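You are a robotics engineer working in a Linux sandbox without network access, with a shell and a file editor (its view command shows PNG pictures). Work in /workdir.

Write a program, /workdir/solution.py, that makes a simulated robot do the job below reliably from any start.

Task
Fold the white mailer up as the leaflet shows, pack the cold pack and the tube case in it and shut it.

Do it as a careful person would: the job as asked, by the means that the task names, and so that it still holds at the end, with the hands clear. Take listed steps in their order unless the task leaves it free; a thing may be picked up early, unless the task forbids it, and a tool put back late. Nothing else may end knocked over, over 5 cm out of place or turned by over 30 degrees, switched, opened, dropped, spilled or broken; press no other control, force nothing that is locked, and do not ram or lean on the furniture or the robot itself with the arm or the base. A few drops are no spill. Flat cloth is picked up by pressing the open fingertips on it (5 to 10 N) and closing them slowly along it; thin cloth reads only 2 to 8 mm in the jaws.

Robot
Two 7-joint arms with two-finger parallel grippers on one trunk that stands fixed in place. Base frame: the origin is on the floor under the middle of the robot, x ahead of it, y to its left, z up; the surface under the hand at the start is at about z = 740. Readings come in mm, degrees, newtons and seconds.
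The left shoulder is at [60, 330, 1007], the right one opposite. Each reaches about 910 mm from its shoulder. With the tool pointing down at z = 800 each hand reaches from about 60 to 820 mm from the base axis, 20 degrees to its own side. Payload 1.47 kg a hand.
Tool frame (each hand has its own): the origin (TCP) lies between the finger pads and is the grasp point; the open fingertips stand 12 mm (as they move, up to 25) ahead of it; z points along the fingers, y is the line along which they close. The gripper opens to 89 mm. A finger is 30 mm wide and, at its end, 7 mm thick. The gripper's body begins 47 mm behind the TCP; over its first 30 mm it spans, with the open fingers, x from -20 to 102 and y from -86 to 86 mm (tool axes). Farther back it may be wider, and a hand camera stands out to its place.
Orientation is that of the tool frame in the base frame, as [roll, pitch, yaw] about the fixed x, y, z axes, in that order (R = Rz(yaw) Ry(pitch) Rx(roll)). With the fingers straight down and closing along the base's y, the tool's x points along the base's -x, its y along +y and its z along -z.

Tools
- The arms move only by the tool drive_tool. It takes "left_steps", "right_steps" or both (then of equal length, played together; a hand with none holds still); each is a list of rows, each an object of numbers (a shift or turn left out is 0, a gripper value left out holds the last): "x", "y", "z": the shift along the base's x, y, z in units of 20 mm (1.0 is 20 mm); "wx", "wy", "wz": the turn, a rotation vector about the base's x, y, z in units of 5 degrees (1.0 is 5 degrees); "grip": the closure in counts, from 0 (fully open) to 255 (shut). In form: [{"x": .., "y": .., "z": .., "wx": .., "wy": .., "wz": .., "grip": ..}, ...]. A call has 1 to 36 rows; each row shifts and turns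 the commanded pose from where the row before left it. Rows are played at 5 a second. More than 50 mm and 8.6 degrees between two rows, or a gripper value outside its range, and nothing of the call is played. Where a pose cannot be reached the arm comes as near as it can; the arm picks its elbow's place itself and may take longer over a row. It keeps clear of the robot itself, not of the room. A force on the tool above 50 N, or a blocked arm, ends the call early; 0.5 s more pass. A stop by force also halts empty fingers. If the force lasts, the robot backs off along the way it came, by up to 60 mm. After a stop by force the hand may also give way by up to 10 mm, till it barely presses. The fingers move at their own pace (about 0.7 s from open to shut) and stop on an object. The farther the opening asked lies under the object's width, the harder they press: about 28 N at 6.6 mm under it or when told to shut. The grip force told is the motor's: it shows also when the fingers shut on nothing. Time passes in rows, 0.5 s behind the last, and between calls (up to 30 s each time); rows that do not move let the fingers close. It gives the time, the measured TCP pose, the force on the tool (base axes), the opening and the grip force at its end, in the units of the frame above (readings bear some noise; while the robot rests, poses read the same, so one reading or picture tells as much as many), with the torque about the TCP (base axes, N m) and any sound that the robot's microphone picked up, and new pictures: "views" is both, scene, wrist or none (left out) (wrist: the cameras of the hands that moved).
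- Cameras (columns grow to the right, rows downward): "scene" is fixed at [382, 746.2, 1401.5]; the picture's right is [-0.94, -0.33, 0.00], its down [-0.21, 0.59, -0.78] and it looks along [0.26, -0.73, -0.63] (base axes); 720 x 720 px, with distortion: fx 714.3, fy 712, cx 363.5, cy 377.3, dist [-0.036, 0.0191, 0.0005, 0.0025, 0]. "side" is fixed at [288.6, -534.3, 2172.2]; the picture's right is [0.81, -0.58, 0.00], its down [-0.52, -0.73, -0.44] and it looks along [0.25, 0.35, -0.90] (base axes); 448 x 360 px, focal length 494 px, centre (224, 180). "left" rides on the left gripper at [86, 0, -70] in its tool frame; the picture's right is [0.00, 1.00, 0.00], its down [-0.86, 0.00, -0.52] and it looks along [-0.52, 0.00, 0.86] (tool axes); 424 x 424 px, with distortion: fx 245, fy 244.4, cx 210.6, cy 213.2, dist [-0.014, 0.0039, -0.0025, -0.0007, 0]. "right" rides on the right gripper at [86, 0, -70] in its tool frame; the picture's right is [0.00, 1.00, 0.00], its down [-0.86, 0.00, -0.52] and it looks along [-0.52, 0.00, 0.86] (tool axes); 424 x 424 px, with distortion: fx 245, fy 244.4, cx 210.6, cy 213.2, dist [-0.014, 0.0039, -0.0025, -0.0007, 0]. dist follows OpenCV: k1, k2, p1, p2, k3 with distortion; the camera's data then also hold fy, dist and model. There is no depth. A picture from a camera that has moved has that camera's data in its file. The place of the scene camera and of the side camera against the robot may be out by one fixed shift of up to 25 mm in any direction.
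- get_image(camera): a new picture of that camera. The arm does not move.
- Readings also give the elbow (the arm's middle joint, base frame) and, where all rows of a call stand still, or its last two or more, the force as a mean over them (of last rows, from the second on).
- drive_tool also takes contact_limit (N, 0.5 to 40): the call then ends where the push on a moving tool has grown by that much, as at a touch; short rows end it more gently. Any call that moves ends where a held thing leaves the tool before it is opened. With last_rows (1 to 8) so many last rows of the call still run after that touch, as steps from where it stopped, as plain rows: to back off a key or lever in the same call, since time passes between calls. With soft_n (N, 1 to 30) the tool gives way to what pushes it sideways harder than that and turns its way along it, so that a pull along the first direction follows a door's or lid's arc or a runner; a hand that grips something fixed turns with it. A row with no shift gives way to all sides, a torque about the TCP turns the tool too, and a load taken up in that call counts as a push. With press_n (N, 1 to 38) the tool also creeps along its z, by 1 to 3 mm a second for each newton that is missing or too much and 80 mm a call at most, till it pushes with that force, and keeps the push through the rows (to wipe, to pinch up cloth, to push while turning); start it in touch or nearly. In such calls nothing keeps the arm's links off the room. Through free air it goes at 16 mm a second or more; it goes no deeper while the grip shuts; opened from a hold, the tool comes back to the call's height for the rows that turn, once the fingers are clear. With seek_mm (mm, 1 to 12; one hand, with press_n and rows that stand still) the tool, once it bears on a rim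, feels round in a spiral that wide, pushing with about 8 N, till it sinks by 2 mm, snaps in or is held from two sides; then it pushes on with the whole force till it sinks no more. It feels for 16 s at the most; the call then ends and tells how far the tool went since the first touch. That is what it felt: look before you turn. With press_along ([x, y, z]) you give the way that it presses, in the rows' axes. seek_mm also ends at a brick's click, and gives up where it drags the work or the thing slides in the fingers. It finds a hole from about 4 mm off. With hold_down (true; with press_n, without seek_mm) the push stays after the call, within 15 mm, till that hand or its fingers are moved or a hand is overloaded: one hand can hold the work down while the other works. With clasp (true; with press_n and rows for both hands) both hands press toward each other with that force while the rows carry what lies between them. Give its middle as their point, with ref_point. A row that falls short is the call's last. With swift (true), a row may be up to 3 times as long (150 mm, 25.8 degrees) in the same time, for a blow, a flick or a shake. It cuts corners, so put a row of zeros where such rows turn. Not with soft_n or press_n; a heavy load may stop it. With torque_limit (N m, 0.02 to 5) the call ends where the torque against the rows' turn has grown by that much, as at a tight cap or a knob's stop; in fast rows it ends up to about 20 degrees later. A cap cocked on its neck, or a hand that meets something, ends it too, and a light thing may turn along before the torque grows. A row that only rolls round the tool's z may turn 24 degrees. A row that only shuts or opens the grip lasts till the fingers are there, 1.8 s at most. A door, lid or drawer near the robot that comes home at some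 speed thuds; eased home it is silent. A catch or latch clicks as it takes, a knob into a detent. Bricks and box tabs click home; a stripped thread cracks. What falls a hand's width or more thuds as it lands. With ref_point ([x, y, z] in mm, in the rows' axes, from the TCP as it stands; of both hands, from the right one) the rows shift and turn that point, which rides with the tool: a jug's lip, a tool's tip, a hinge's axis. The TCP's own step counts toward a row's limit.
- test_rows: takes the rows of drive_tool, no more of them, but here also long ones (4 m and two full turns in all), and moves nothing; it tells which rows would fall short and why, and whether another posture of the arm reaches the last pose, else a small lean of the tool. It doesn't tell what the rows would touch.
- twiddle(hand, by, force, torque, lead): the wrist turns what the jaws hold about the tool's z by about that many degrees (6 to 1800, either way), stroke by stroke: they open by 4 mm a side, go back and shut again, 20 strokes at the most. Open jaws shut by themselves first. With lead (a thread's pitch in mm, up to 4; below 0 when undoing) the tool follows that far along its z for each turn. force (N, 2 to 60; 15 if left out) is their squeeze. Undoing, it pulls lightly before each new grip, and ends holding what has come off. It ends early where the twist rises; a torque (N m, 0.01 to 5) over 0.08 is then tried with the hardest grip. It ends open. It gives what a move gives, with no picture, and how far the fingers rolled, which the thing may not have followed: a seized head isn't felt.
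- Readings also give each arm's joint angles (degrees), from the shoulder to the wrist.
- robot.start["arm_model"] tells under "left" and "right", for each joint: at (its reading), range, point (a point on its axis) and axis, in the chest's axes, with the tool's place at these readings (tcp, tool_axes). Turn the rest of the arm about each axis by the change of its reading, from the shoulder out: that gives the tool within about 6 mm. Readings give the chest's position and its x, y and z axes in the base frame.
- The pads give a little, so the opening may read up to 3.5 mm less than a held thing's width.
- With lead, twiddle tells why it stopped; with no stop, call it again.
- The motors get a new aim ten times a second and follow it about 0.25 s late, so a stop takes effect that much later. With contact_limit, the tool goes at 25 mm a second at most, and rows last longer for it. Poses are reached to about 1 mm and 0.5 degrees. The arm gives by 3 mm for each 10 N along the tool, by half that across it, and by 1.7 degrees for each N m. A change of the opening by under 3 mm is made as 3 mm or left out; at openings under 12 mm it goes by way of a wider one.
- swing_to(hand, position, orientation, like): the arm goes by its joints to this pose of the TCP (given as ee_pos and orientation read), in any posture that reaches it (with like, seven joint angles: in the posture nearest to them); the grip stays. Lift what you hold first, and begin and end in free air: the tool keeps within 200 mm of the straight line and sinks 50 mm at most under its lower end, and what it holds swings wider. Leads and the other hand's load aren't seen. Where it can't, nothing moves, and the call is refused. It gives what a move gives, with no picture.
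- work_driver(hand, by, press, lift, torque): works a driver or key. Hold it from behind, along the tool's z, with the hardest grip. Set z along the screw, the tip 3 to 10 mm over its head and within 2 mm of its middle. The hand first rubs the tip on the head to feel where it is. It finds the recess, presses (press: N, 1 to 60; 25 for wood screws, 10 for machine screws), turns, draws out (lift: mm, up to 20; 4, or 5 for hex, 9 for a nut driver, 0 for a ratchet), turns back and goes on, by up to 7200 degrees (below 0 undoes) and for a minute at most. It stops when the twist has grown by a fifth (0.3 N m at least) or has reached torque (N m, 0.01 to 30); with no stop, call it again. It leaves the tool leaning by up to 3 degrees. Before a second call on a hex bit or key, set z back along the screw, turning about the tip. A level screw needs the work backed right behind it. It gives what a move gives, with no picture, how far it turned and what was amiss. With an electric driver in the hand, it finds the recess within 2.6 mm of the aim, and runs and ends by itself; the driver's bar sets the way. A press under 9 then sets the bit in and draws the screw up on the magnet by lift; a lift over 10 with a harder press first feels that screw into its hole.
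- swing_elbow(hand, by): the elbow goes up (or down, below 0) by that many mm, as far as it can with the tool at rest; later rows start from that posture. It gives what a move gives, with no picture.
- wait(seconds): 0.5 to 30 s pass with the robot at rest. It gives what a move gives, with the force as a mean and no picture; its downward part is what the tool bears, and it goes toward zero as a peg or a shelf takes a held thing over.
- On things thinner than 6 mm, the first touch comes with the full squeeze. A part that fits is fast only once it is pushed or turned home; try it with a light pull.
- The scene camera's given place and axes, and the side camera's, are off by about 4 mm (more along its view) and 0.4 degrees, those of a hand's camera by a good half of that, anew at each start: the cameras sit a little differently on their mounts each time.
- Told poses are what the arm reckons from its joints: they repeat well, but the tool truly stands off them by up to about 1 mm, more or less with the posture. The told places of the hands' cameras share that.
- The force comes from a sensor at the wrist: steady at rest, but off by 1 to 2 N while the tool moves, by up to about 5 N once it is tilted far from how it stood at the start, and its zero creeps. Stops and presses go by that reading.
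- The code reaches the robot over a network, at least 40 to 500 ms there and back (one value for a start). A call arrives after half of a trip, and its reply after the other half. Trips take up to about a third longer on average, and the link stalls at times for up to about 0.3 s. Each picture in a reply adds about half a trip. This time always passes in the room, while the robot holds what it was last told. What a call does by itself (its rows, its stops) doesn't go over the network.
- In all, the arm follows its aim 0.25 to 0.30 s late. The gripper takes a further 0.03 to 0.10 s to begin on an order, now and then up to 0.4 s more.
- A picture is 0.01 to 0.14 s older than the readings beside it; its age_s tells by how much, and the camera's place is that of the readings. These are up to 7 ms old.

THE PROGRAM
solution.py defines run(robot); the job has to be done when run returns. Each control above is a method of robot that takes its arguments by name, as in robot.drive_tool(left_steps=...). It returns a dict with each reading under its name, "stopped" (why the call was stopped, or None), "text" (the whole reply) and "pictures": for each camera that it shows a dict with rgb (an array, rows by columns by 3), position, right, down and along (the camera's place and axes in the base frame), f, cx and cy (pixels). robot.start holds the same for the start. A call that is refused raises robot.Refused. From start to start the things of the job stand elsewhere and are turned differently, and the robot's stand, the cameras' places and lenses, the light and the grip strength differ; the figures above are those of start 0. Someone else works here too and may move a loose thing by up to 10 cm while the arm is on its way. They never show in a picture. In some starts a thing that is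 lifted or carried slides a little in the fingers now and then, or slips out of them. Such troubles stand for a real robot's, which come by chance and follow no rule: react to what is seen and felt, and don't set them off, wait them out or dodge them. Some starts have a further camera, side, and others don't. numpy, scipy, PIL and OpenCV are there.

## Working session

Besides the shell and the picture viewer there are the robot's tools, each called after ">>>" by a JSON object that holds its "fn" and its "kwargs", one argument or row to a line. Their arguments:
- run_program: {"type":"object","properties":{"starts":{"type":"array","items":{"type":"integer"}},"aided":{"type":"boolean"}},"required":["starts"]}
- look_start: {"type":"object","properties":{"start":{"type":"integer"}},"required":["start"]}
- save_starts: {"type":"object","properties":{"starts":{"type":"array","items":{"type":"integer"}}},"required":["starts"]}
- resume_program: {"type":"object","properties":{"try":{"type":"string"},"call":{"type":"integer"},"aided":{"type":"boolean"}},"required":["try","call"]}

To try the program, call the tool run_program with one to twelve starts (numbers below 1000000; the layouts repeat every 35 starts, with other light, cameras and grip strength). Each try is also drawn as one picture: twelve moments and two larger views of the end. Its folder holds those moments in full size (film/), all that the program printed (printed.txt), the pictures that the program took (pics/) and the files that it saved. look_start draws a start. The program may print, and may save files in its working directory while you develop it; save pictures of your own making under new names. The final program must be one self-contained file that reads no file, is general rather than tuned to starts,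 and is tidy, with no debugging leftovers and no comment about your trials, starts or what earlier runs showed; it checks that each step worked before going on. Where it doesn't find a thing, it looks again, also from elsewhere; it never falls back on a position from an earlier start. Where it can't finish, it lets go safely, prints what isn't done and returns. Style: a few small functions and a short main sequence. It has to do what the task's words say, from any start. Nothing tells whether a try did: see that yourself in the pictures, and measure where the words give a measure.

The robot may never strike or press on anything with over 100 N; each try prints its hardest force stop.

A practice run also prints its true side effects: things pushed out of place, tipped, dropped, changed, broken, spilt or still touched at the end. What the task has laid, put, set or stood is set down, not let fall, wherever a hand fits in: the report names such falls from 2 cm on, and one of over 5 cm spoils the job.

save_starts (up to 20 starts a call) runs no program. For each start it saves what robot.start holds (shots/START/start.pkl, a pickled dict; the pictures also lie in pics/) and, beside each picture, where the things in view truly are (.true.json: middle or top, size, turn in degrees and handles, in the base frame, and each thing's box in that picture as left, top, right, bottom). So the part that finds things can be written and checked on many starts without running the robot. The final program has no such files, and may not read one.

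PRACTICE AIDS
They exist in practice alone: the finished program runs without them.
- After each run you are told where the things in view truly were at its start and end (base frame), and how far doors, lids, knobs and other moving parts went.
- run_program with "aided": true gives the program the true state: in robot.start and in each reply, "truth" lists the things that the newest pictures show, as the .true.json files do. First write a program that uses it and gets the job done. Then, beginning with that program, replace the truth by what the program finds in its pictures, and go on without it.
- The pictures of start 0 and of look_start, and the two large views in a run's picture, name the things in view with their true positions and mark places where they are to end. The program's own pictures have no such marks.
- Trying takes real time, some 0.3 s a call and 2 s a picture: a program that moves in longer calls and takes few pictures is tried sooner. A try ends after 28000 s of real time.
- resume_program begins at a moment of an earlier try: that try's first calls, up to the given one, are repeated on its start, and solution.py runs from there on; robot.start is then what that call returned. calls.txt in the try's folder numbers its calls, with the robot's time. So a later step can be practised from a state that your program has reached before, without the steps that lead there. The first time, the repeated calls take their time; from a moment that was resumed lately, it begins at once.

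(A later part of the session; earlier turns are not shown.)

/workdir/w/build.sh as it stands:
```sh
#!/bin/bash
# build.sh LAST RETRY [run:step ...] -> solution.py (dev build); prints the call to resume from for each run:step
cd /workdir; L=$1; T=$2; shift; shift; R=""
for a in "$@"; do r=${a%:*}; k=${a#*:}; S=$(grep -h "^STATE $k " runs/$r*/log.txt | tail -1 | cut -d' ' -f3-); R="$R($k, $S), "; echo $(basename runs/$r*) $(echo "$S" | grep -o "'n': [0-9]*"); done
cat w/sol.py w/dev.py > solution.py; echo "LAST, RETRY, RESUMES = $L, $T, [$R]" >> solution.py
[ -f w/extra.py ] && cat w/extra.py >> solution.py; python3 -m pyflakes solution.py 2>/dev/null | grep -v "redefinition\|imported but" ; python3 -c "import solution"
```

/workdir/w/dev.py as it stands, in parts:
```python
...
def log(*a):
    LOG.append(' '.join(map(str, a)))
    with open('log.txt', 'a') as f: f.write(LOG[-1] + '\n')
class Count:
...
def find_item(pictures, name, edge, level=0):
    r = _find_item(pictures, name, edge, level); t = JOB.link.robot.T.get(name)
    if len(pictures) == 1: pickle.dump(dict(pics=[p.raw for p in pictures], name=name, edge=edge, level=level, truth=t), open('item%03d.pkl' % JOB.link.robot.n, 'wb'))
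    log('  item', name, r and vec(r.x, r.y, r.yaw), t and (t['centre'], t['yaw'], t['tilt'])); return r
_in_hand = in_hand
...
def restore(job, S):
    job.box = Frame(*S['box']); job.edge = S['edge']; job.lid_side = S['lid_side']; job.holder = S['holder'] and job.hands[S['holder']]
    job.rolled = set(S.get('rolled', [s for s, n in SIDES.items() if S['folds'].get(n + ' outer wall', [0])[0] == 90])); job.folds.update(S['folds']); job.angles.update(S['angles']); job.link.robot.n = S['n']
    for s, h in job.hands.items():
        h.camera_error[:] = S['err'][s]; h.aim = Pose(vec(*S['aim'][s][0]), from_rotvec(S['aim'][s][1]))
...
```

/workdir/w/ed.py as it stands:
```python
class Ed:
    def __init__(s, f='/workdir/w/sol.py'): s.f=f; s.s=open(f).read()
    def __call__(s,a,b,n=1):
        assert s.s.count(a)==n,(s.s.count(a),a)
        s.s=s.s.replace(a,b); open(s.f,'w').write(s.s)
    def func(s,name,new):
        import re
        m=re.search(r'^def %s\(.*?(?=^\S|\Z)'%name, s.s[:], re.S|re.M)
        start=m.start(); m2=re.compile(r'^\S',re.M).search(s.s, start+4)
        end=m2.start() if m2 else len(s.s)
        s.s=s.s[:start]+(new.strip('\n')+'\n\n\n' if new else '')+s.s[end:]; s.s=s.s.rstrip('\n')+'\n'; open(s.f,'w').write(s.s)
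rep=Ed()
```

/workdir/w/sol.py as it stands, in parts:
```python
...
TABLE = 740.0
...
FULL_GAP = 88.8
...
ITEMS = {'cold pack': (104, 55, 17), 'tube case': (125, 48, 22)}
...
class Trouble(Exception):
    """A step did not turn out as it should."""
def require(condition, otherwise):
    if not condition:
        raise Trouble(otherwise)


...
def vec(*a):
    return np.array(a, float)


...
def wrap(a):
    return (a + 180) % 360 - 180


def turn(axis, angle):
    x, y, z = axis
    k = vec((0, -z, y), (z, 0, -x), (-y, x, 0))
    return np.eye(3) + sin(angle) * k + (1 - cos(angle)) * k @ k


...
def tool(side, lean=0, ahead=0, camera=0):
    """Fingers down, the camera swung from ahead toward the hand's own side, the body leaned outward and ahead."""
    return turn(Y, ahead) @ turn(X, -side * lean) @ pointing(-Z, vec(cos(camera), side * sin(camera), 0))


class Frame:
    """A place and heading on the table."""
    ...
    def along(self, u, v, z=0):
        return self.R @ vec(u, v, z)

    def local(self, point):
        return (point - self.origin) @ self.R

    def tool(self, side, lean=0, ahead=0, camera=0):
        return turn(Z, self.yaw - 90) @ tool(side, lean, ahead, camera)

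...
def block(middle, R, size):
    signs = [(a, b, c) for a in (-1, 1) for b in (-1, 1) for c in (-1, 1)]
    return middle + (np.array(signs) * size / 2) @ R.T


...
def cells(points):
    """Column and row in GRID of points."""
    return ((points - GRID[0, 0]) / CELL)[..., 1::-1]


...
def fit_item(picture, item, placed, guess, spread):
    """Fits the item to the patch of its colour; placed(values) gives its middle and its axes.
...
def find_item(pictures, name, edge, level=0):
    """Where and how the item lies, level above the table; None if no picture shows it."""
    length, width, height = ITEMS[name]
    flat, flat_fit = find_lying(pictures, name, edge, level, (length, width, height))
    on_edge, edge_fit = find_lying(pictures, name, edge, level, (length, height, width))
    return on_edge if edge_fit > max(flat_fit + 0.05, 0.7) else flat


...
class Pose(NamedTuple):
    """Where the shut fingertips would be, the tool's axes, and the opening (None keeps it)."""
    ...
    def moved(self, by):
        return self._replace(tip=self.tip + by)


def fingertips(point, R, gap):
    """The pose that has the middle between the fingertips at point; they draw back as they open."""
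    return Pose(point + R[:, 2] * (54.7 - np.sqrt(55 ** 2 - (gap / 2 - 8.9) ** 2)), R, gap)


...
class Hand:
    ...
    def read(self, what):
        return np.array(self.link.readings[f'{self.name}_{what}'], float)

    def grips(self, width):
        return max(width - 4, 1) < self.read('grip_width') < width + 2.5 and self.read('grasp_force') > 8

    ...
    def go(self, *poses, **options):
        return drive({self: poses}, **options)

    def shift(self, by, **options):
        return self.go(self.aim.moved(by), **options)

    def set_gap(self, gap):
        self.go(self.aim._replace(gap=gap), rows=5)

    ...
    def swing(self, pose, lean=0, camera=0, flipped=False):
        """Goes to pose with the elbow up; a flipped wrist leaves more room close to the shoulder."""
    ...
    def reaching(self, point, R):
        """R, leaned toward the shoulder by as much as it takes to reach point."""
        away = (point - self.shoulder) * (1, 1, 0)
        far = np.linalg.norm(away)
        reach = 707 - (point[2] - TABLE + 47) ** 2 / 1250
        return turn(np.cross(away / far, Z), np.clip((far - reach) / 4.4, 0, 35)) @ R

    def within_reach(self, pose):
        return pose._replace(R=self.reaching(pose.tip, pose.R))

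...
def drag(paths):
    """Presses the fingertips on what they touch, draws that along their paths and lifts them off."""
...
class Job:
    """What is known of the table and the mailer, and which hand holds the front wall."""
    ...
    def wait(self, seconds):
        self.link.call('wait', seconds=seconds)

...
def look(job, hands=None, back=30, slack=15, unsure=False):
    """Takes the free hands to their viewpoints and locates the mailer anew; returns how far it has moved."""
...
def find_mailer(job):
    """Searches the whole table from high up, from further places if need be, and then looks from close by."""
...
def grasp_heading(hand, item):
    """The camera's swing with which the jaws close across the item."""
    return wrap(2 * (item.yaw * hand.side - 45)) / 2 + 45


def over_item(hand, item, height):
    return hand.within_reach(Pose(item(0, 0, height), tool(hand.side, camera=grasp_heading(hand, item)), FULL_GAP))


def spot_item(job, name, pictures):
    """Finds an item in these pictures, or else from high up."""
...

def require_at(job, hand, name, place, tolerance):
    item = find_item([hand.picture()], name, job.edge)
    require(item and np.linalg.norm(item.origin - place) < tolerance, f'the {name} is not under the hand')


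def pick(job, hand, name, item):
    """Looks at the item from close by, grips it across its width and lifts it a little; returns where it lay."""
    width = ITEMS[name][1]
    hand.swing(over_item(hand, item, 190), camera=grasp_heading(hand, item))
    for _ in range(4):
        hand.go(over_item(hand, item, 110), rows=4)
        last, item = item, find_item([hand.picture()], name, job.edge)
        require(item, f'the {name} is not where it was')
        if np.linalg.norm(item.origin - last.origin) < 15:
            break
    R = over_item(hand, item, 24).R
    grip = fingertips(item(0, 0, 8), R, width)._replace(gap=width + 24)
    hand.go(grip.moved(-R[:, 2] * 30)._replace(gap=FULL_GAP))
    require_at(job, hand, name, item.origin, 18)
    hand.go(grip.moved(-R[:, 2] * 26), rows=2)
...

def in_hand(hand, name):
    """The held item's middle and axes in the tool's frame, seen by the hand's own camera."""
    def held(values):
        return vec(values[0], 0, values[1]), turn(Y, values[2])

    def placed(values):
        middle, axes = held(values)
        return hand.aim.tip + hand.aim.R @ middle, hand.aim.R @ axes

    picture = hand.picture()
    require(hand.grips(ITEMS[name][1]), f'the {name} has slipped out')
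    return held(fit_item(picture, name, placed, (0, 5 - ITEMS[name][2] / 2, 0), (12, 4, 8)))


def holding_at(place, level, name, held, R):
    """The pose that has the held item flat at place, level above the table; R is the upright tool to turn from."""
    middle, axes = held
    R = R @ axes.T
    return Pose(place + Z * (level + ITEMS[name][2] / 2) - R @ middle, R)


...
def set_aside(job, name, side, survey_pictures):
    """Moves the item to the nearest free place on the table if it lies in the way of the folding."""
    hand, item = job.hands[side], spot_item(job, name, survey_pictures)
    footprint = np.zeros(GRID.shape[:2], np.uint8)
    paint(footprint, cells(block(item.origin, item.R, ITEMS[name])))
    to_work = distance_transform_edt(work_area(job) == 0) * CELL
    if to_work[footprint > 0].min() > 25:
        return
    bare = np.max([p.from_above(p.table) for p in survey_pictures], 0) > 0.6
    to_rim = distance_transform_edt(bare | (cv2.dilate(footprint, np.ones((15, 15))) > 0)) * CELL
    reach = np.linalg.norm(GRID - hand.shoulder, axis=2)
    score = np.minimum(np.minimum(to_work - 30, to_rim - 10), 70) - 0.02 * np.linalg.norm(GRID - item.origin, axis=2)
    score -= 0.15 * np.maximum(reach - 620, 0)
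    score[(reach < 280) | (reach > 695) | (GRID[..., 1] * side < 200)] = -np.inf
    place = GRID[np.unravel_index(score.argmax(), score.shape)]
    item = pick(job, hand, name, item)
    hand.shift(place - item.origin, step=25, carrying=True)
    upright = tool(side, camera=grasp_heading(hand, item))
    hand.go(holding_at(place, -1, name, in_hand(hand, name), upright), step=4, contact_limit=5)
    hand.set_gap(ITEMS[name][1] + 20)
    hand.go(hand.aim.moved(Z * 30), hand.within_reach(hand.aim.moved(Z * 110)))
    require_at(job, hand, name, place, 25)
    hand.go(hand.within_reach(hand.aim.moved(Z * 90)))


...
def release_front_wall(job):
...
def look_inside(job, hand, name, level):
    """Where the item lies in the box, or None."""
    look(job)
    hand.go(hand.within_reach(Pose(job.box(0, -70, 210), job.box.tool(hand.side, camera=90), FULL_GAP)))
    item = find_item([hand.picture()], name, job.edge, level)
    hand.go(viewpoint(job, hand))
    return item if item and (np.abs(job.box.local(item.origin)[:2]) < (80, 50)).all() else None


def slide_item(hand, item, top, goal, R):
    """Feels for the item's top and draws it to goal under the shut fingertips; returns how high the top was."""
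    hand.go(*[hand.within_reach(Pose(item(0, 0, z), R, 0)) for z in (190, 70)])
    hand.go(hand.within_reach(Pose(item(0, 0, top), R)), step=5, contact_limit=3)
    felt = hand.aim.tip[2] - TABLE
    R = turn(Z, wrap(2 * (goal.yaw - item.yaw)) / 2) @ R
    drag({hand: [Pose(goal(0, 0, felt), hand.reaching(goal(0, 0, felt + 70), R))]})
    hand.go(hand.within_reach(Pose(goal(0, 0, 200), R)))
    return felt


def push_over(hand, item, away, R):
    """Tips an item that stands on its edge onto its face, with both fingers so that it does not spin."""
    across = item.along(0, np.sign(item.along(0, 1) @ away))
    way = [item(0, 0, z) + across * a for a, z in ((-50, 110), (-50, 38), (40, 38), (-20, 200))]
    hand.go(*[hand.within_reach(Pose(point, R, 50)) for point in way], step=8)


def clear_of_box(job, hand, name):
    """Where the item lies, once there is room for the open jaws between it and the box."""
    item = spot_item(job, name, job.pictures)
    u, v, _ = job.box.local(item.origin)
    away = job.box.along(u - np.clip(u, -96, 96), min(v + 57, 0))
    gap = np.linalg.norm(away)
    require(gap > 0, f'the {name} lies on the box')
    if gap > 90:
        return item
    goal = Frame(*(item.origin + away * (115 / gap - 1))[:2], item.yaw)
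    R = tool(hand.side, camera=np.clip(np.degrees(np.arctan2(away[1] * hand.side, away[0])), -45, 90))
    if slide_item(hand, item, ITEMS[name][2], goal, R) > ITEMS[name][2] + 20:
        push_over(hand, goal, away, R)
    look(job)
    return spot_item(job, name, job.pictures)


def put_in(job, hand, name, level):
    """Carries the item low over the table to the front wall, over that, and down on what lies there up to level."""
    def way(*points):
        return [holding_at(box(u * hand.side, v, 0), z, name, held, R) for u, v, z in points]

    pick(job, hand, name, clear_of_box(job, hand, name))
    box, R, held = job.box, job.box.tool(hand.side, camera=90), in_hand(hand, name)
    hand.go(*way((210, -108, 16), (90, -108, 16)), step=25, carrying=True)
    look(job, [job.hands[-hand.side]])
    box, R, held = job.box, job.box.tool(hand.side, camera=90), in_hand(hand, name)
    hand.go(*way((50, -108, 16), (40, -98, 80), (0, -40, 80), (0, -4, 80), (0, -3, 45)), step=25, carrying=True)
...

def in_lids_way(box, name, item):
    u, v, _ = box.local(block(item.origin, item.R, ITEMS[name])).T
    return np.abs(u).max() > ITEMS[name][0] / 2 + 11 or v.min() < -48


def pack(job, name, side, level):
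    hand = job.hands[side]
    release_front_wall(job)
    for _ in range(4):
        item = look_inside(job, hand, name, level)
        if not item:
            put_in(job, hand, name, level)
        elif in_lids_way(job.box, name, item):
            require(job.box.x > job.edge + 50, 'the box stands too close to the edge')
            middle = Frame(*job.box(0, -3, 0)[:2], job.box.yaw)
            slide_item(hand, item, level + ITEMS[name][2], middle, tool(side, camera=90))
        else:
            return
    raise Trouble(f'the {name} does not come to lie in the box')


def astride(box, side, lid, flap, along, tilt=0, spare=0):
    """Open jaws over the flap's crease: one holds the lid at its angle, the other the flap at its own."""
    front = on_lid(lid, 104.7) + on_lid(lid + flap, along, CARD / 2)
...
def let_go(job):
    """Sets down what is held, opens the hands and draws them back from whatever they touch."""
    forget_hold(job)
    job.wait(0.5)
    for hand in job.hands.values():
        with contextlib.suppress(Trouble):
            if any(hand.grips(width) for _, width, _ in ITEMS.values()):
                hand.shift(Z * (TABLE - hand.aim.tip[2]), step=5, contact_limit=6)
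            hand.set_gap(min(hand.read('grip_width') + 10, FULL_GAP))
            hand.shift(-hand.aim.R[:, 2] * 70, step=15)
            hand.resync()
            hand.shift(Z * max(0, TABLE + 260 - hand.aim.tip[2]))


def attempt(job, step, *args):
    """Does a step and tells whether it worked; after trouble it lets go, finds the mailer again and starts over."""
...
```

```bash
cd /workdir/w; python3 - <<'E'
from ed import rep
rep('edge_fit > max(flat_fit + 0.05, 0.7)','edge_fit > max(flat_fit, 0.7)')
rep("max(width - 4, 1) < self.read('grip_width') < width + 2.5 and","max(width - 4, 1) < self.read('grip_width') < 1.1 * width + 2.2 and")
rep.func('require_at','''def require_at(job, hand, name, place, tolerance):
    item = find_item([hand.picture()], name, job.edge)
    require(item and np.linalg.norm(item.origin - place) < tolerance, f'the {name} is not under the hand')


def gripping(item, R):
    """The pose in which the jaws hold the item across its width."""
    return fingertips(item(0, 0, item.level + max(8, item.height - 16)), R, item.width)


def grasp(hand, item, R, spare):
    """Comes down on the item with spare room in the jaws, grips it and lifts it a little."""
    hand.go(hand.aim._replace(gap=item.width + spare), rows=2)
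    met = hand.go(gripping(item, R)._replace(gap=None), step=5, contact_limit=10)
    require(not met, f'the fingers meet something at the {item.name}')
    hand.set_gap(item.width - 8)
    require(hand.grips(item.width), f'the {item.name} is not in the jaws')
    hand.shift(Z * 16, step=8, carrying=True)
''')
rep.func('pick','''def pick(job, hand, item):
    """Looks at an item on the table from close by and takes it up; returns how it lay."""
    hand.swing(over_item(hand, item, 190), camera=grasp_heading(hand, item))
    for _ in range(4):
        hand.go(over_item(hand, item, 110), rows=4)
        last, item = item, find_item([hand.picture()], item.name, job.edge)
        require(item, f'the {last.name} is not where it was')
        if np.linalg.norm(item.origin - last.origin) < 15:
            break
    R = over_item(hand, item, 24).R
    hand.go(gripping(item, R).moved(-R[:, 2] * 30)._replace(gap=FULL_GAP))
    require_at(job, hand, item.name, item.origin, 18)
    grasp(hand, item, R, 24)
    return item
''')
rep.func('in_hand','''def in_hand(hand, item):
    """The held item's middle and axes in the tool's frame, seen by the hand's own camera."""
    def held(values):
        return vec(values[0], 0, values[1]), turn(Y, values[2])

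    def placed(values):
        middle, axes = held(values)
        return hand.aim.tip + hand.aim.R @ middle, hand.aim.R @ axes

    picture = hand.picture()
    require(hand.grips(item.width), f'the {item.name} has slipped out')
    beyond_tips = gripping(item, tool(hand.side)).tip[2] - item(0, 0, item.level + item.height / 2)[2]
    return held(fit_item(picture, item, placed, (0, beyond_tips, 0), (12, 4, 8))[0])
''')
rep.func('holding_at','''def holding_at(place, level, item, held, R):
    """The pose that has the held item's axes along those of the tool R and its lowest edge level above place."""
    middle, axes = held
    centre = place + Z * (level + np.abs(R[2]) @ item.size / 2)
    return Pose(centre - R @ axes.T @ middle, R @ axes.T)
''')
rep("cells(block(item.origin, item.R, ITEMS[name])))","cells(block(item.origin, item.R, item.size)))")
rep("item = pick(job, hand, name, item)","item = pick(job, hand, item)")
rep("holding_at(place, -1, name, in_hand(hand, name), upright)","holding_at(place, -1, item, in_hand(hand, item), upright)")
rep("hand.set_gap(ITEMS[name][1] + 20)","hand.set_gap(item.width + 20)")
rep("(np.abs(job.box.local(item.origin)[:2]) < (80, 50)).all()","(np.abs(job.box.local(item.origin)[:2]) < (96, 57)).all()")
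rep.func('slide_item','''def slide_item(hand, item, goal, R):
    """Feels for the item's top and draws it to goal under the shut fingertips."""
    hand.go(*[hand.within_reach(Pose(item(0, 0, z), R, 0)) for z in (190, 90)])
    hand.go(hand.within_reach(Pose(item(0, 0, item.level + item.height), R)), step=5, contact_limit=3)
    felt = hand.aim.tip[2] - TABLE
    R = turn(Z, wrap(2 * (goal.yaw - item.yaw)) / 2) @ R
    drag({hand: [Pose(goal(0, 0, felt), hand.reaching(goal(0, 0, felt + 70), R))]})
    hand.go(hand.within_reach(Pose(goal(0, 0, 200), R)))
''')
rep.func('push_over','')
rep.func('clear_of_box','''def clear_of_box(job, hand, name):
    """The item on the table, once there is room for the open jaws between it and the box."""
    item = spot_item(job, name, job.pictures)
    u, v, _ = job.box.local(item.origin)
    away = job.box.along(u - np.clip(u, -96, 96), min(v + 57, -1))
    gap = np.linalg.norm(away)
    if gap > 90:
        return item
    goal = Frame(*(item.origin + away * (100 / gap - 1))[:2], item.yaw)
    camera = np.clip(np.degrees(np.arctan2(away[1] * hand.side, away[0])), -45, 90)
    slide_item(hand, item, goal, tool(hand.side, camera=camera))
    look(job)
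    return spot_item(job, name, job.pictures)


def way_out(box, side):
    """From inside the box over its front wall, clear of the lid."""
    R = box.tool(side, camera=90)
    return [Pose(box(u * side, v, z), R) for u, v, z in ((0, -4, 85), (0, -50, 95), (170, -65, 130))]


def pick_in_box(job, hand, item):
    R = over_item(hand, item, 24).R
    hand.go(*way_out(job.box, hand.side)[::-1], Pose(item(0, 0, 85), R))
    grasp(hand, item, R, 12)
    return item
''')
rep.func('put_in','''def put_in(job, hand, item, level):
    """Carries the held item low over the table, across the front wall and down on what lies there up to level.

    One that is held on edge is set down tipped so far that it keels over.
    """
    def way(*points, tilt=0):
        R = job.box.tool(hand.side, ahead=tilt, camera=90)
        return [holding_at(job.box(u * hand.side, v, 0), z, item, held, R) for u, v, z in points]

    held, crossing = in_hand(hand, item), []
    if not item.level:
        hand.go(*way((210, -108, 16), (90, -108, 16)), step=25, carrying=True)
        look(job, [job.hands[-hand.side]])
        held = in_hand(hand, item)
        crossing = way((50, -108, 16), (40, -98, 80), (0, -40, 80), (0, -4, 80))
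    v, tilt = (-3, 0) if item.flat else (14, np.degrees(np.arctan2(item.width, item.height)) + 10)
    above, down = way((0, v, level + 25), (0, v, level), tilt=tilt)
    hand.go(*crossing, above, step=25, carrying=True)
    if hand.go(down, step=4, contact_limit=3, carrying=True):
        hand.shift(Z * 2)
    hand.set_gap(item.width + (4 if item.flat else 12))
    hand.go(hand.aim.moved(-hand.aim.R[:, 2] * 30), *way_out(job.box, hand.side), step=20)
''')
rep.func('in_lids_way','''def has_room(box, item, room):
    """Whether the item leaves room for the lid's wings at its ends, and that much along the long walls."""
    u, v, _ = np.abs(box.local(block(item.origin, item.R, item.size))).max(0)
    return u < item.length / 2 + 11 and v < 52.5 - room
''')
rep.func('pack','''def pack(job, name, side, level):
    """Goes on till the item has been set down in the box and lies there flat and clear of the lid."""
    hand, set_down = job.hands[side], False
    release_front_wall(job)
    for _ in range(6):
        item = look_inside(job, hand, name, level)
        done = item and item.flat and set_down
        if item and not has_room(job.box, item, 4 if done else 19):
            require(job.box.x > job.edge + 50, 'the box stands too close to the edge')
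            slide_item(hand, item, job.box, tool(side, camera=90))
        elif done:
            return
        else:
            item = pick_in_box(job, hand, item) if item else pick(job, hand, clear_of_box(job, hand, name))
            put_in(job, hand, item, level)
            set_down = True
    raise Trouble(f'the {name} does not come to lie in the box')
''')
rep("if any(hand.grips(width) for _, width, _ in ITEMS.values()):","if any(hand.grips(across) for size in ITEMS.values() for across in size[1:]):")
E
cd /workdir; python3 w/lint.py w/sol.py; python3 - <<'E'
s=open('/workdir/w/dev.py').read()
s=s.replace("""def in_hand(hand, name):
    r = _in_hand(hand, name); t""","""def in_hand(hand, item):
    name = item.name; r = _in_hand(hand, item); t""")
s=s.replace("r and vec(r.x, r.y, r.yaw), t and","r and (vec(r.x, r.y, r.yaw), r.flat), t and")
open('/workdir/w/dev.py','w').write(s)
E
grep -n "^STATE 1[45]\|^STATE 2[01]" runs/084_start{0,16,6,17}/log.txt | sed 's/{.*\(.n.: [0-9]*\)/\1/'; awk 'length>120' w/sol.py
```

```text
unused run
runs/084_start0/log.txt:251:STATE 14 'n': 226, 't': 601.9}
runs/084_start0/log.txt:281:STATE 20 'n': 255, 't': 643.8}
runs/084_start0/log.txt:312:STATE 15 'n': 288, 't': 698.5}
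runs/084_start0/log.txt:366:STATE 21 'n': 342, 't': 774.9}
runs/084_start16/log.txt:286:STATE 14 'n': 261, 't': 667.6}
runs/084_start16/log.txt:341:STATE 20 'n': 316, 't': 745.8}
runs/084_start6/log.txt:247:STATE 14 'n': 221, 't': 553.6}
runs/084_start6/log.txt:277:STATE 20 'n': 250, 't': 590.6}
runs/084_start6/log.txt:322:STATE 15 'n': 296, 't': 657.6}
runs/084_start6/log.txt:380:STATE 21 'n': 354, 't': 731.0}
runs/084_start17/log.txt:270:STATE 14 'n': 245, 't': 610.3}
runs/084_start17/log.txt:300:STATE 20 'n': 274, 't': 648.7}
runs/084_start17/log.txt:354:STATE 15 'n': 329, 't': 739.1}
runs/084_start17/log.txt:410:STATE 21 'n': 385, 't': 810.7}
runs/084_start17/log.txt:450:STATE 21 'n': 422, 't': 875.5}
```

```bash
cd /workdir; head -3 runs/083_start74/calls.txt | cut -c1-200; head -2 runs/083_start74/log.txt | cut -c1-150; grep -h "^STATE 20" runs/076_start74/log.txt | sed 's/{.*\(.n.: [0-9]*\)/\1/'
cat > w/trials.py <<'E'

def where(job, name, tag):
    job.link.robot.T = {}
    for c in ('scene', 'right' if name == 'cold pack' else 'left'): job.link.robot.get_image(camera=c)
    t = job.link.robot.T.get(name); m = job.link.robot.T['white mailer']
    say(tag, name, t and (Frame(*m['centre'][:2], m['yaw']).local(vec(*t['centre'])).round(), t['yaw'], t['tilt']), 'box', m['centre'][:2], m['yaw'], 't', job.link.robot.t)
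def say(*a):
    log(*a); print(*a)
def drop_at(job, name, side, level, V):
    hand = job.hands[side]
    item = look_inside(job, hand, name, level)
    item = pick_in_box(job, hand, item) if item else pick(job, hand, clear_of_box(job, hand, name))
    held, R = in_hand(hand, item), job.box.tool(side, camera=90)
    pts = ((0, -3, 80), (5, V, 80)) if item.level else ((210, -108, 16), (50, -108, 16), (40, -98, 80), (15, V, 80))
    hand.go(*[holding_at(job.box(u * side, v, 0), z, item, held, R) for u, v, z in pts], step=25, carrying=True)
    hand.set_gap(item.width + 2); job.wait(1); let_go(job)
    where(job, name, f'DROP {V}')
def trials(job, name, side, level, Vs):
    release_front_wall(job)
    for V in Vs:
        if V is not None and not attempt(job, drop_at, name, side, level, V): return False
        find_mailer(job)
        ok = attempt(job, pack, name, side, level); where(job, name, f'  -> {ok}')
        if not ok: return False
    return True
E
cat w/trials.py > w/extra.py; cat >> w/extra.py <<'E'
def run(robot):
    global JOB
    JOB = job = Job(Count(robot))
    _, S = min(RESUMES, key=lambda r: abs(r[1]['t'] - robot.start['time_s'])); restore(job, S)
    let_go(job)
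    try: trials(job, 'cold pack', 1, 3, [None, -25])
    except Exception: print(traceback.format_exc())
E
w/build.sh 20 True 076_start74:20
```

```text
1 3.9 s swing_to
2 7.5 s swing_to
3 9.5 s drive_tool
TROUBLE None
   #280 wait t626 l [527  19 851] F[-0.2  0.3  0.2] w57.3 g0 J[ 46  26 -14 103   7  53 120] r [ 410 -152 1032] F[-0.5  1.4  0.5] w0.0 g22 J[-11 -24  2
STATE 20 'n': 279, 't': 624.2}
076_start74 'n': 279
```

>>> {"fn": "resume_program", "kwargs": {
  "try": "076_start74",
  "call": 279,
  "aided": true
}}

```text
start 74: the program ran to its end; ended at 913 s after 192 calls; force stops 0; side effects: none; picture: runs/085_start74/film.png
truly, at the start (base frame, mm): white mailer middle [406.0, -47.0, 741.0], turned -76.0 degrees; cold pack middle [601.0, 326.0, 748.0], turned 172.0 degrees; white mailer inside top [410.0, -46.0, 743.0], turned -76.0 degrees; tube case middle [483.0, -349.0, 751.0], turned -6.0 degrees; white mailer right inner wall middle [454.0, -235.0, 741.0], turned to 0.0 degrees (shut 90.0, open 0.0); white mailer right wall top middle [446.0, -201.0, 741.0], turned to 0.0 degrees (shut 90.0, open 0.0); white mailer right outer wall middle [437.0, -168.0, 741.0], turned to -0.0 degrees (shut 90.0, open 0.0); white mailer right front ear middle [353.0, -178.0, 741.0], turned to -0.0 degrees (shut 90.0, open 0.0); white mailer right back ear middle [516.0, -136.0, 741.0], turned to 0.0 degrees (shut 90.0, open 0.0); white mailer left inner wall middle [357.0, 141.0, 741.0], turned to 0.0 degrees (shut 90.0, open 0.0); white mailer left back ear middle [459.0, 85.0, 741.0], turned to 0.0 degrees (shut 90.0, open 0.0); white mailer left wall top middle [366.0, 108.0, 741.0], turned to 0.0 degrees (shut 90.0, open 0.0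); white mailer left outer wall middle [375.0, 74.0, 741.0], turned to -0.0 degrees (shut 90.0, open 0.0); white mailer left lid wing middle [544.0, 98.0, 741.0], turned to 0.0 degrees (shut 90.0, open 0.0); white mailer right lid wing middle [596.0, -106.0, 741.0], turned to 0.0 degrees (shut 90.0, open 0.0); white mailer front wall middle [323.0, -68.0, 741.0], turned to 0.0 degrees (shut 90.0, open 0.0)
truly, at the end (base frame, mm): white mailer middle [515.0, -3.0, 741.0], turned 88.0 degrees; cold pack middle [524.0, -5.0, 751.0], turned -92.0 degrees; white mailer inside top [511.0, -3.0, 743.0], turned 88.0 degrees; tube case middle [484.0, -464.0, 751.0], turned -6.0 degrees; white mailer tuck flap middle [417.0, 0.0, 922.0], turned to 47.7 degrees (shut 90.0, open 0.0); white mailer right lid wing middle [457.0, 79.0, 862.0], turned to 95.8 degrees (shut 90.0, open 0.0); white mailer left lid wing middle [452.0, -84.0, 862.0], turned to 88.6 degrees (shut 90.0, open 0.0); white mailer lid middle [434.0, -1.0, 850.0], turned to -29.2 degrees (shut 90.0, open 0.0); white mailer right wall top middle [518.0, 87.0, 805.0], turned to 80.1 degrees (shut 90.0, open 0.0); white mailer left wall top middle [512.0, -93.0, 805.0], turned to 80.6 degrees (shut 90.0, open 0.0); white mailer front wall middle [569.0, -4.0, 773.0], turned to 89.9 degrees (shut 90.0, open 0.0); white mailer back wall middle [461.0, -1.0, 773.0], turned to 89.4 degrees (shut 90.0, open 0.0); white mailer right inner wall middle [518.0, 83.0, 775.0], turned to 99.2 degrees (shut 90.0, open 0.0); white mailer left inner wall middle [513.0, -89.0, 775.0], turned to 98.7 degrees (shut 90.0, open 0.0); white mailer right outer wall middle [518.0, 91.0, 773.0], turned to 89.6 degrees (shut 90.0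, open 0.0); white mailer left outer wall middle [512.0, -96.0, 773.0], turned to 89.6 degrees (shut 90.0, open 0.0)
truly, parts that move: white mailer right inner wall turns from 90 (shut) to 0 (open) degrees: 0 at the start, 0 to 99.2 on the way, 99.2 at the end; white mailer right wall top turns from 90 (shut) to 0 (open) degrees: 0 at the start, 0 to 80.1 on the way, 80.1 at the end; white mailer right outer wall turns from 90 (shut) to 0 (open) degrees: -0 at the start, -0 to 89.6 on the way, 89.6 at the end; white mailer right front ear turns from 90 (shut) to 0 (open) degrees: -0 at the start, -0 to 89.5 on the way, 89.5 at the end; white mailer right back ear turns from 90 (shut) to 0 (open) degrees: 0 at the start, 0 to 89.5 on the way, 89.5 at the end; white mailer left inner wall turns from 90 (shut) to 0 (open) degrees: 0 at the start, 0 to 98.7 on the way, 98.7 at the end; white mailer left back ear turns from 90 (shut) to 0 (open) degrees: 0 at the start, 0 to 89.5 on the way, 89.5 at the end; white mailer left wall top turns from 90 (shut) to 0 (open) degrees: 0 at the start, 0 to 80.6 on the way, 80.6 at the end
  -> True cold pack (array([ -2., -12.,  11.]), -91.0, 180) box [470.0, 1.0] 90.0 t 704.4
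drop_at: the fingers meet something at the cold pack
drop_at: the fingers meet something at the cold pack
drop_at: the fingers meet something at the cold pack
drop_at: the fingers meet something at the cold pack
drop_at: the fingers meet something at the cold pack
drop_at: the fingers meet something at the cold pack
```

```bash
cd /workdir; python3 - <<'E'
s=open('w/trials.py').read()
s=s.replace("""    item = look_inside(job, hand, name, level)
""","""    item = look_inside(job, hand, name, level)
    if item and not has_room(job.box, item, 19):
        slide_item(hand, item, job.box, tool(side, camera=90)); item = look_inside(job, hand, name, level)
""")
open('w/trials.py','w').write(s)
E
cat w/trials.py > w/extra.py; cat >> w/extra.py <<'E'
def run(robot):
    global JOB
    JOB = job = Job(Count(robot))
    _, S = min(RESUMES, key=lambda r: abs(r[1]['t'] - robot.start['time_s'])); restore(job, S)
    let_go(job)
    try: trials(job, 'cold pack', 1, 3, [None, -25, -52]) and trials(job, 'tube case', -1, 20, [-75, -45])
    except Exception: print(traceback.format_exc())
E
w/build.sh 20 True 076_start74:20; sed -n '1,/-> True/p' runs/085_start74/log.txt | grep -v "  fit" | tail -24 | cut -c1-150
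```

```text
076_start74 'n': 279
   #307 drive t668 l [ 410  156 1032] F[-0.1 -0.1 -0.1] w0.0 g22 J[  2 -23  11 132  28  68  92] r [ 409 -152 1032] F[-0.3  1.3  0.5] w0.0 g22 J[  2 -2
  item cold pack (array([620.6,  23.3,  92.1]), False) ([621.0, 20.0, 767.0], -88.0, 90)
   #310 swing t670 l [620  24 954] F[-0.1  0.   0.2] w0.0 g22 J[ 30  35  -2  70   1  75 120] 
   #311 drive t672 l [620  24 874] F[ 0.  -0.3  0.1] w88.8 g0 J[ 30  38  -2  78   2  64 120] 
  item cold pack (array([621.5,  23.5,  91.9]), False) ([621.0, 20.0, 767.0], -88.0, 90)
   #313 drive t673 l [622  24 833] F[ 0.2 -0.1  0.4] w88.8 g0 J[ 30  41  -2  80   2  59 119] 
  item cold pack (array([622. ,  23.6,  91.8]), False) ([621.0, 20.0, 767.0], -88.0, 90)
   #315 drive t675 l [622  24 833] F[ 0.1 -0.3  0.4] w41.1 g0 J[ 30  41  -2  81   2  59 119] 
   #316 drive t676 l [622  24 803] F[ 0.1 -0.3  0.2] w41.1 g0 J[ 30  44  -2  82   2  55 119] 
   #317 drive t678 l [622  24 803] F[-0.4 -0.1  0.3] w16.8 g21 J[ 30  44  -2  81   2  55 119] 
   #318 drive t679 l [622  24 819] F[-0.1  0.4 -0.6] w16.8 g21 J[ 30  42  -3  81   2  57 119] 
  in hand [-0.5 12.4  0.4] est [621.6  23.  782.9] ([622.0, 21.0, 784.0], -88.0, 90)
   #320 drive t683 l [577  93 820] F[-0.1  0.  -0.8] w16.8 g21 J[ 27  28  -3 104   3  48 113] 
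   #321 drive t684 r [ 409 -152 1032] F[-0.4  1.4  0.5] w0.0 g22 J[  2 -23  11 132  28  68  93] 
  in hand [-0.7 12.6 -2. ] est [577.   92.1 783.3] ([577.0, 90.0, 786.0], -90.0, 90)
   #324 drive t689 l [472   1 828] F[ 0.1  0.  -0.5] w16.8 g21 J[ 32  39   2  84  12  81 119] 
   #325 drive t691 l [472   1 804] F[0.1 0.  0.7] w16.8 g21 J[ 32  41   2  85  12  78 118] 
   #326 drive t693 l [472   1 804] F[ 0.3 -0.2  0.3] w29.1 g0 J[ 32  41   2  86  12  78 118] 
   #327 drive t697 l [532 172 894] F[ 0.2 -0.6  0.4] w29.1 g0 J[ 27  10  -9 117   2  53 108] 
   #328 drive t699 l [ 408  156 1032] F[-0.8 -0.4  0.8] w0.0 g20 J[ 26 -24 -10 133  19  65 100] r [ 409 -152 1032] F[-0.6  1.4  0.5] w0.0 g22 J[  2 -2
   #331 drive t702 l [539   2 974] F[0.3 0.  0.1] w88.8 g0 J[ 34  21   1  88   0  71 125] 
  item cold pack (array([483.2,   0.2,  89. ]), True) ([482.0, -1.0, 751.0], -91.0, 180)
   #333 drive t704 l [ 409  156 1032] F[-0.2  0.2  0.2] w0.0 g21 J[ 24 -23  -7 132  20  65  99] 
  -> True cold pack (array([ -2., -12.,  11.]), -91.0, 180) box [470.0, 1.0] 90.0 t 704.4
```

>>> {"fn": "resume_program", "kwargs": {
  "try": "076_start74",
  "call": 279,
  "aided": true
}}

```text
start 74: the program ran to its end; ended at 1296 s after 472 calls; force stops 0; side effects: cold pack was let fall 5 cm into its place; picture: runs/086_start74/film.png
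truly, at the start (base frame, mm): white mailer middle [406.0, -47.0, 741.0], turned -76.0 degrees; cold pack middle [601.0, 326.0, 748.0], turned 172.0 degrees; white mailer inside top [410.0, -46.0, 743.0], turned -76.0 degrees; tube case middle [483.0, -349.0, 751.0], turned -6.0 degrees; white mailer right inner wall middle [454.0, -235.0, 741.0], turned to 0.0 degrees (shut 90.0, open 0.0); white mailer right wall top middle [446.0, -201.0, 741.0], turned to 0.0 degrees (shut 90.0, open 0.0); white mailer right outer wall middle [437.0, -168.0, 741.0], turned to -0.0 degrees (shut 90.0, open 0.0); white mailer right front ear middle [353.0, -178.0, 741.0], turned to -0.0 degrees (shut 90.0, open 0.0); white mailer right back ear middle [516.0, -136.0, 741.0], turned to 0.0 degrees (shut 90.0, open 0.0); white mailer left inner wall middle [357.0, 141.0, 741.0], turned to 0.0 degrees (shut 90.0, open 0.0); white mailer left back ear middle [459.0, 85.0, 741.0], turned to 0.0 degrees (shut 90.0, open 0.0); white mailer left wall top middle [366.0, 108.0, 741.0], turned to 0.0 degrees (shut 90.0, open 0.0); white mailer left outer wall middle [375.0, 74.0, 741.0], turned to -0.0 degrees (shut 90.0, open 0.0); white mailer left lid wing middle [544.0, 98.0, 741.0], turned to 0.0 degrees (shut 90.0, open 0.0); white mailer right lid wing middle [596.0, -106.0, 741.0], turned to 0.0 degrees (shut 90.0, open 0.0); white mailer front wall middle [323.0, -68.0, 741.0], turned to 0.0 degrees (shut 90.0, open 0.0)
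truly, at the end (base frame, mm): white mailer middle [442.0, 1.0, 741.0], turned 90.0 degrees; cold pack middle [458.0, 0.0, 751.0], turned -89.0 degrees; white mailer inside top [438.0, 1.0, 743.0], turned 90.0 degrees; tube case middle [447.0, 4.0, 771.0], turned -89.0 degrees; white mailer left lid wing middle [380.0, -82.0, 862.0], turned to 88.7 degrees (shut 90.0, open 0.0); white mailer right lid wing middle [379.0, 80.0, 861.0], turned to 95.9 degrees (shut 90.0, open 0.0); white mailer tuck flap middle [341.0, 0.0, 921.0], turned to 48.5 degrees (shut 90.0, open 0.0); white mailer lid middle [360.0, 1.0, 849.0], turned to -30.9 degrees (shut 90.0, open 0.0); white mailer right wall top middle [441.0, 91.0, 805.0], turned to 80.3 degrees (shut 90.0, open 0.0); white mailer left wall top middle [442.0, -89.0, 805.0], turned to 80.8 degrees (shut 90.0, open 0.0); white mailer left back ear middle [412.0, -89.0, 772.0], turned to 89.5 degrees (shut 90.0, open 0.0); white mailer right back ear middle [411.0, 91.0, 772.0], turned to 89.5 degrees (shut 90.0, open 0.0); white mailer right outer wall middle [441.0, 94.0, 773.0], turned to 89.6 degrees (shut 90.0, open 0.0); white mailer right inner wall middle [441.0, 87.0, 775.0], turned to 99.0 degrees (shut 90.0, open 0.0); white mailer left outer wall middle [442.0, -93.0, 773.0], turned to 89.6 degrees (shut 90.0, open 0.0); white mailer left inner wall middle [442.0, -85.0, 775.0], turned to 98.5 degrees (shut 90.0, open 0.0)
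truly, parts that move: white mailer right inner wall turns from 90 (shut) to 0 (open) degrees: 0 at the start, 0 to 99.2 on the way, 99 at the end; white mailer right wall top turns from 90 (shut) to 0 (open) degrees: 0 at the start, 0 to 80.3 on the way, 80.3 at the end; white mailer right outer wall turns from 90 (shut) to 0 (open) degrees: -0 at the start, -0 to 89.6 on the way, 89.6 at the end; white mailer right front ear turns from 90 (shut) to 0 (open) degrees: -0 at the start, -0 to 89.5 on the way, 89.5 at the end; white mailer right back ear turns from 90 (shut) to 0 (open) degrees: 0 at the start, 0 to 89.5 on the way, 89.5 at the end; white mailer left inner wall turns from 90 (shut) to 0 (open) degrees: 0 at the start, 0 to 98.7 on the way, 98.5 at the end; white mailer left back ear turns from 90 (shut) to 0 (open) degrees: 0 at the start, 0 to 89.5 on the way, 89.5 at the end; white mailer left wall top turns from 90 (shut) to 0 (open) degrees: 0 at the start, 0 to 80.8 on the way, 80.8 at the end
  -> True cold pack (array([ -4., -14.,  11.]), -93.0, 180) box [470.0, 1.0] 90.0 t 702.7
DROP -25 cold pack (array([ 8., 22., 11.]), -93.0, 0) box [467.0, 1.0] 90.0 t 754.6
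  -> True cold pack (array([ 0., -7., 11.]), -90.0, 0) box [463.0, 1.0] 90.0 t 835.4
DROP -52 cold pack (array([  34., -128.,    8.]), -107.0, 180) box [460.0, 1.0] 89.0 t 885.5
  -> True cold pack (array([-2., -4., 11.]), -92.0, 180) box [457.0, 1.0] 90.0 t 955.9
DROP -75 tube case (array([-12., -82.,  24.]), -103.0, 90) box [457.0, 1.0] 90.0 t 994.6
  -> True tube case (array([-1., 10., 31.]), -91.0, 180) box [457.0, 1.0] 90.0 t 1128.0
DROP -45 tube case (array([-2., 26., 25.]), -90.0, 30) box [453.0, 1.0] 90.0 t 1160.2
pack: the fingers meet something at the tube case
pack: the fingers meet something at the tube case
  -> True tube case (array([ 3., -5., 31.]), -89.0, 0) box [442.0, 1.0] 90.0 t 1295.6
```

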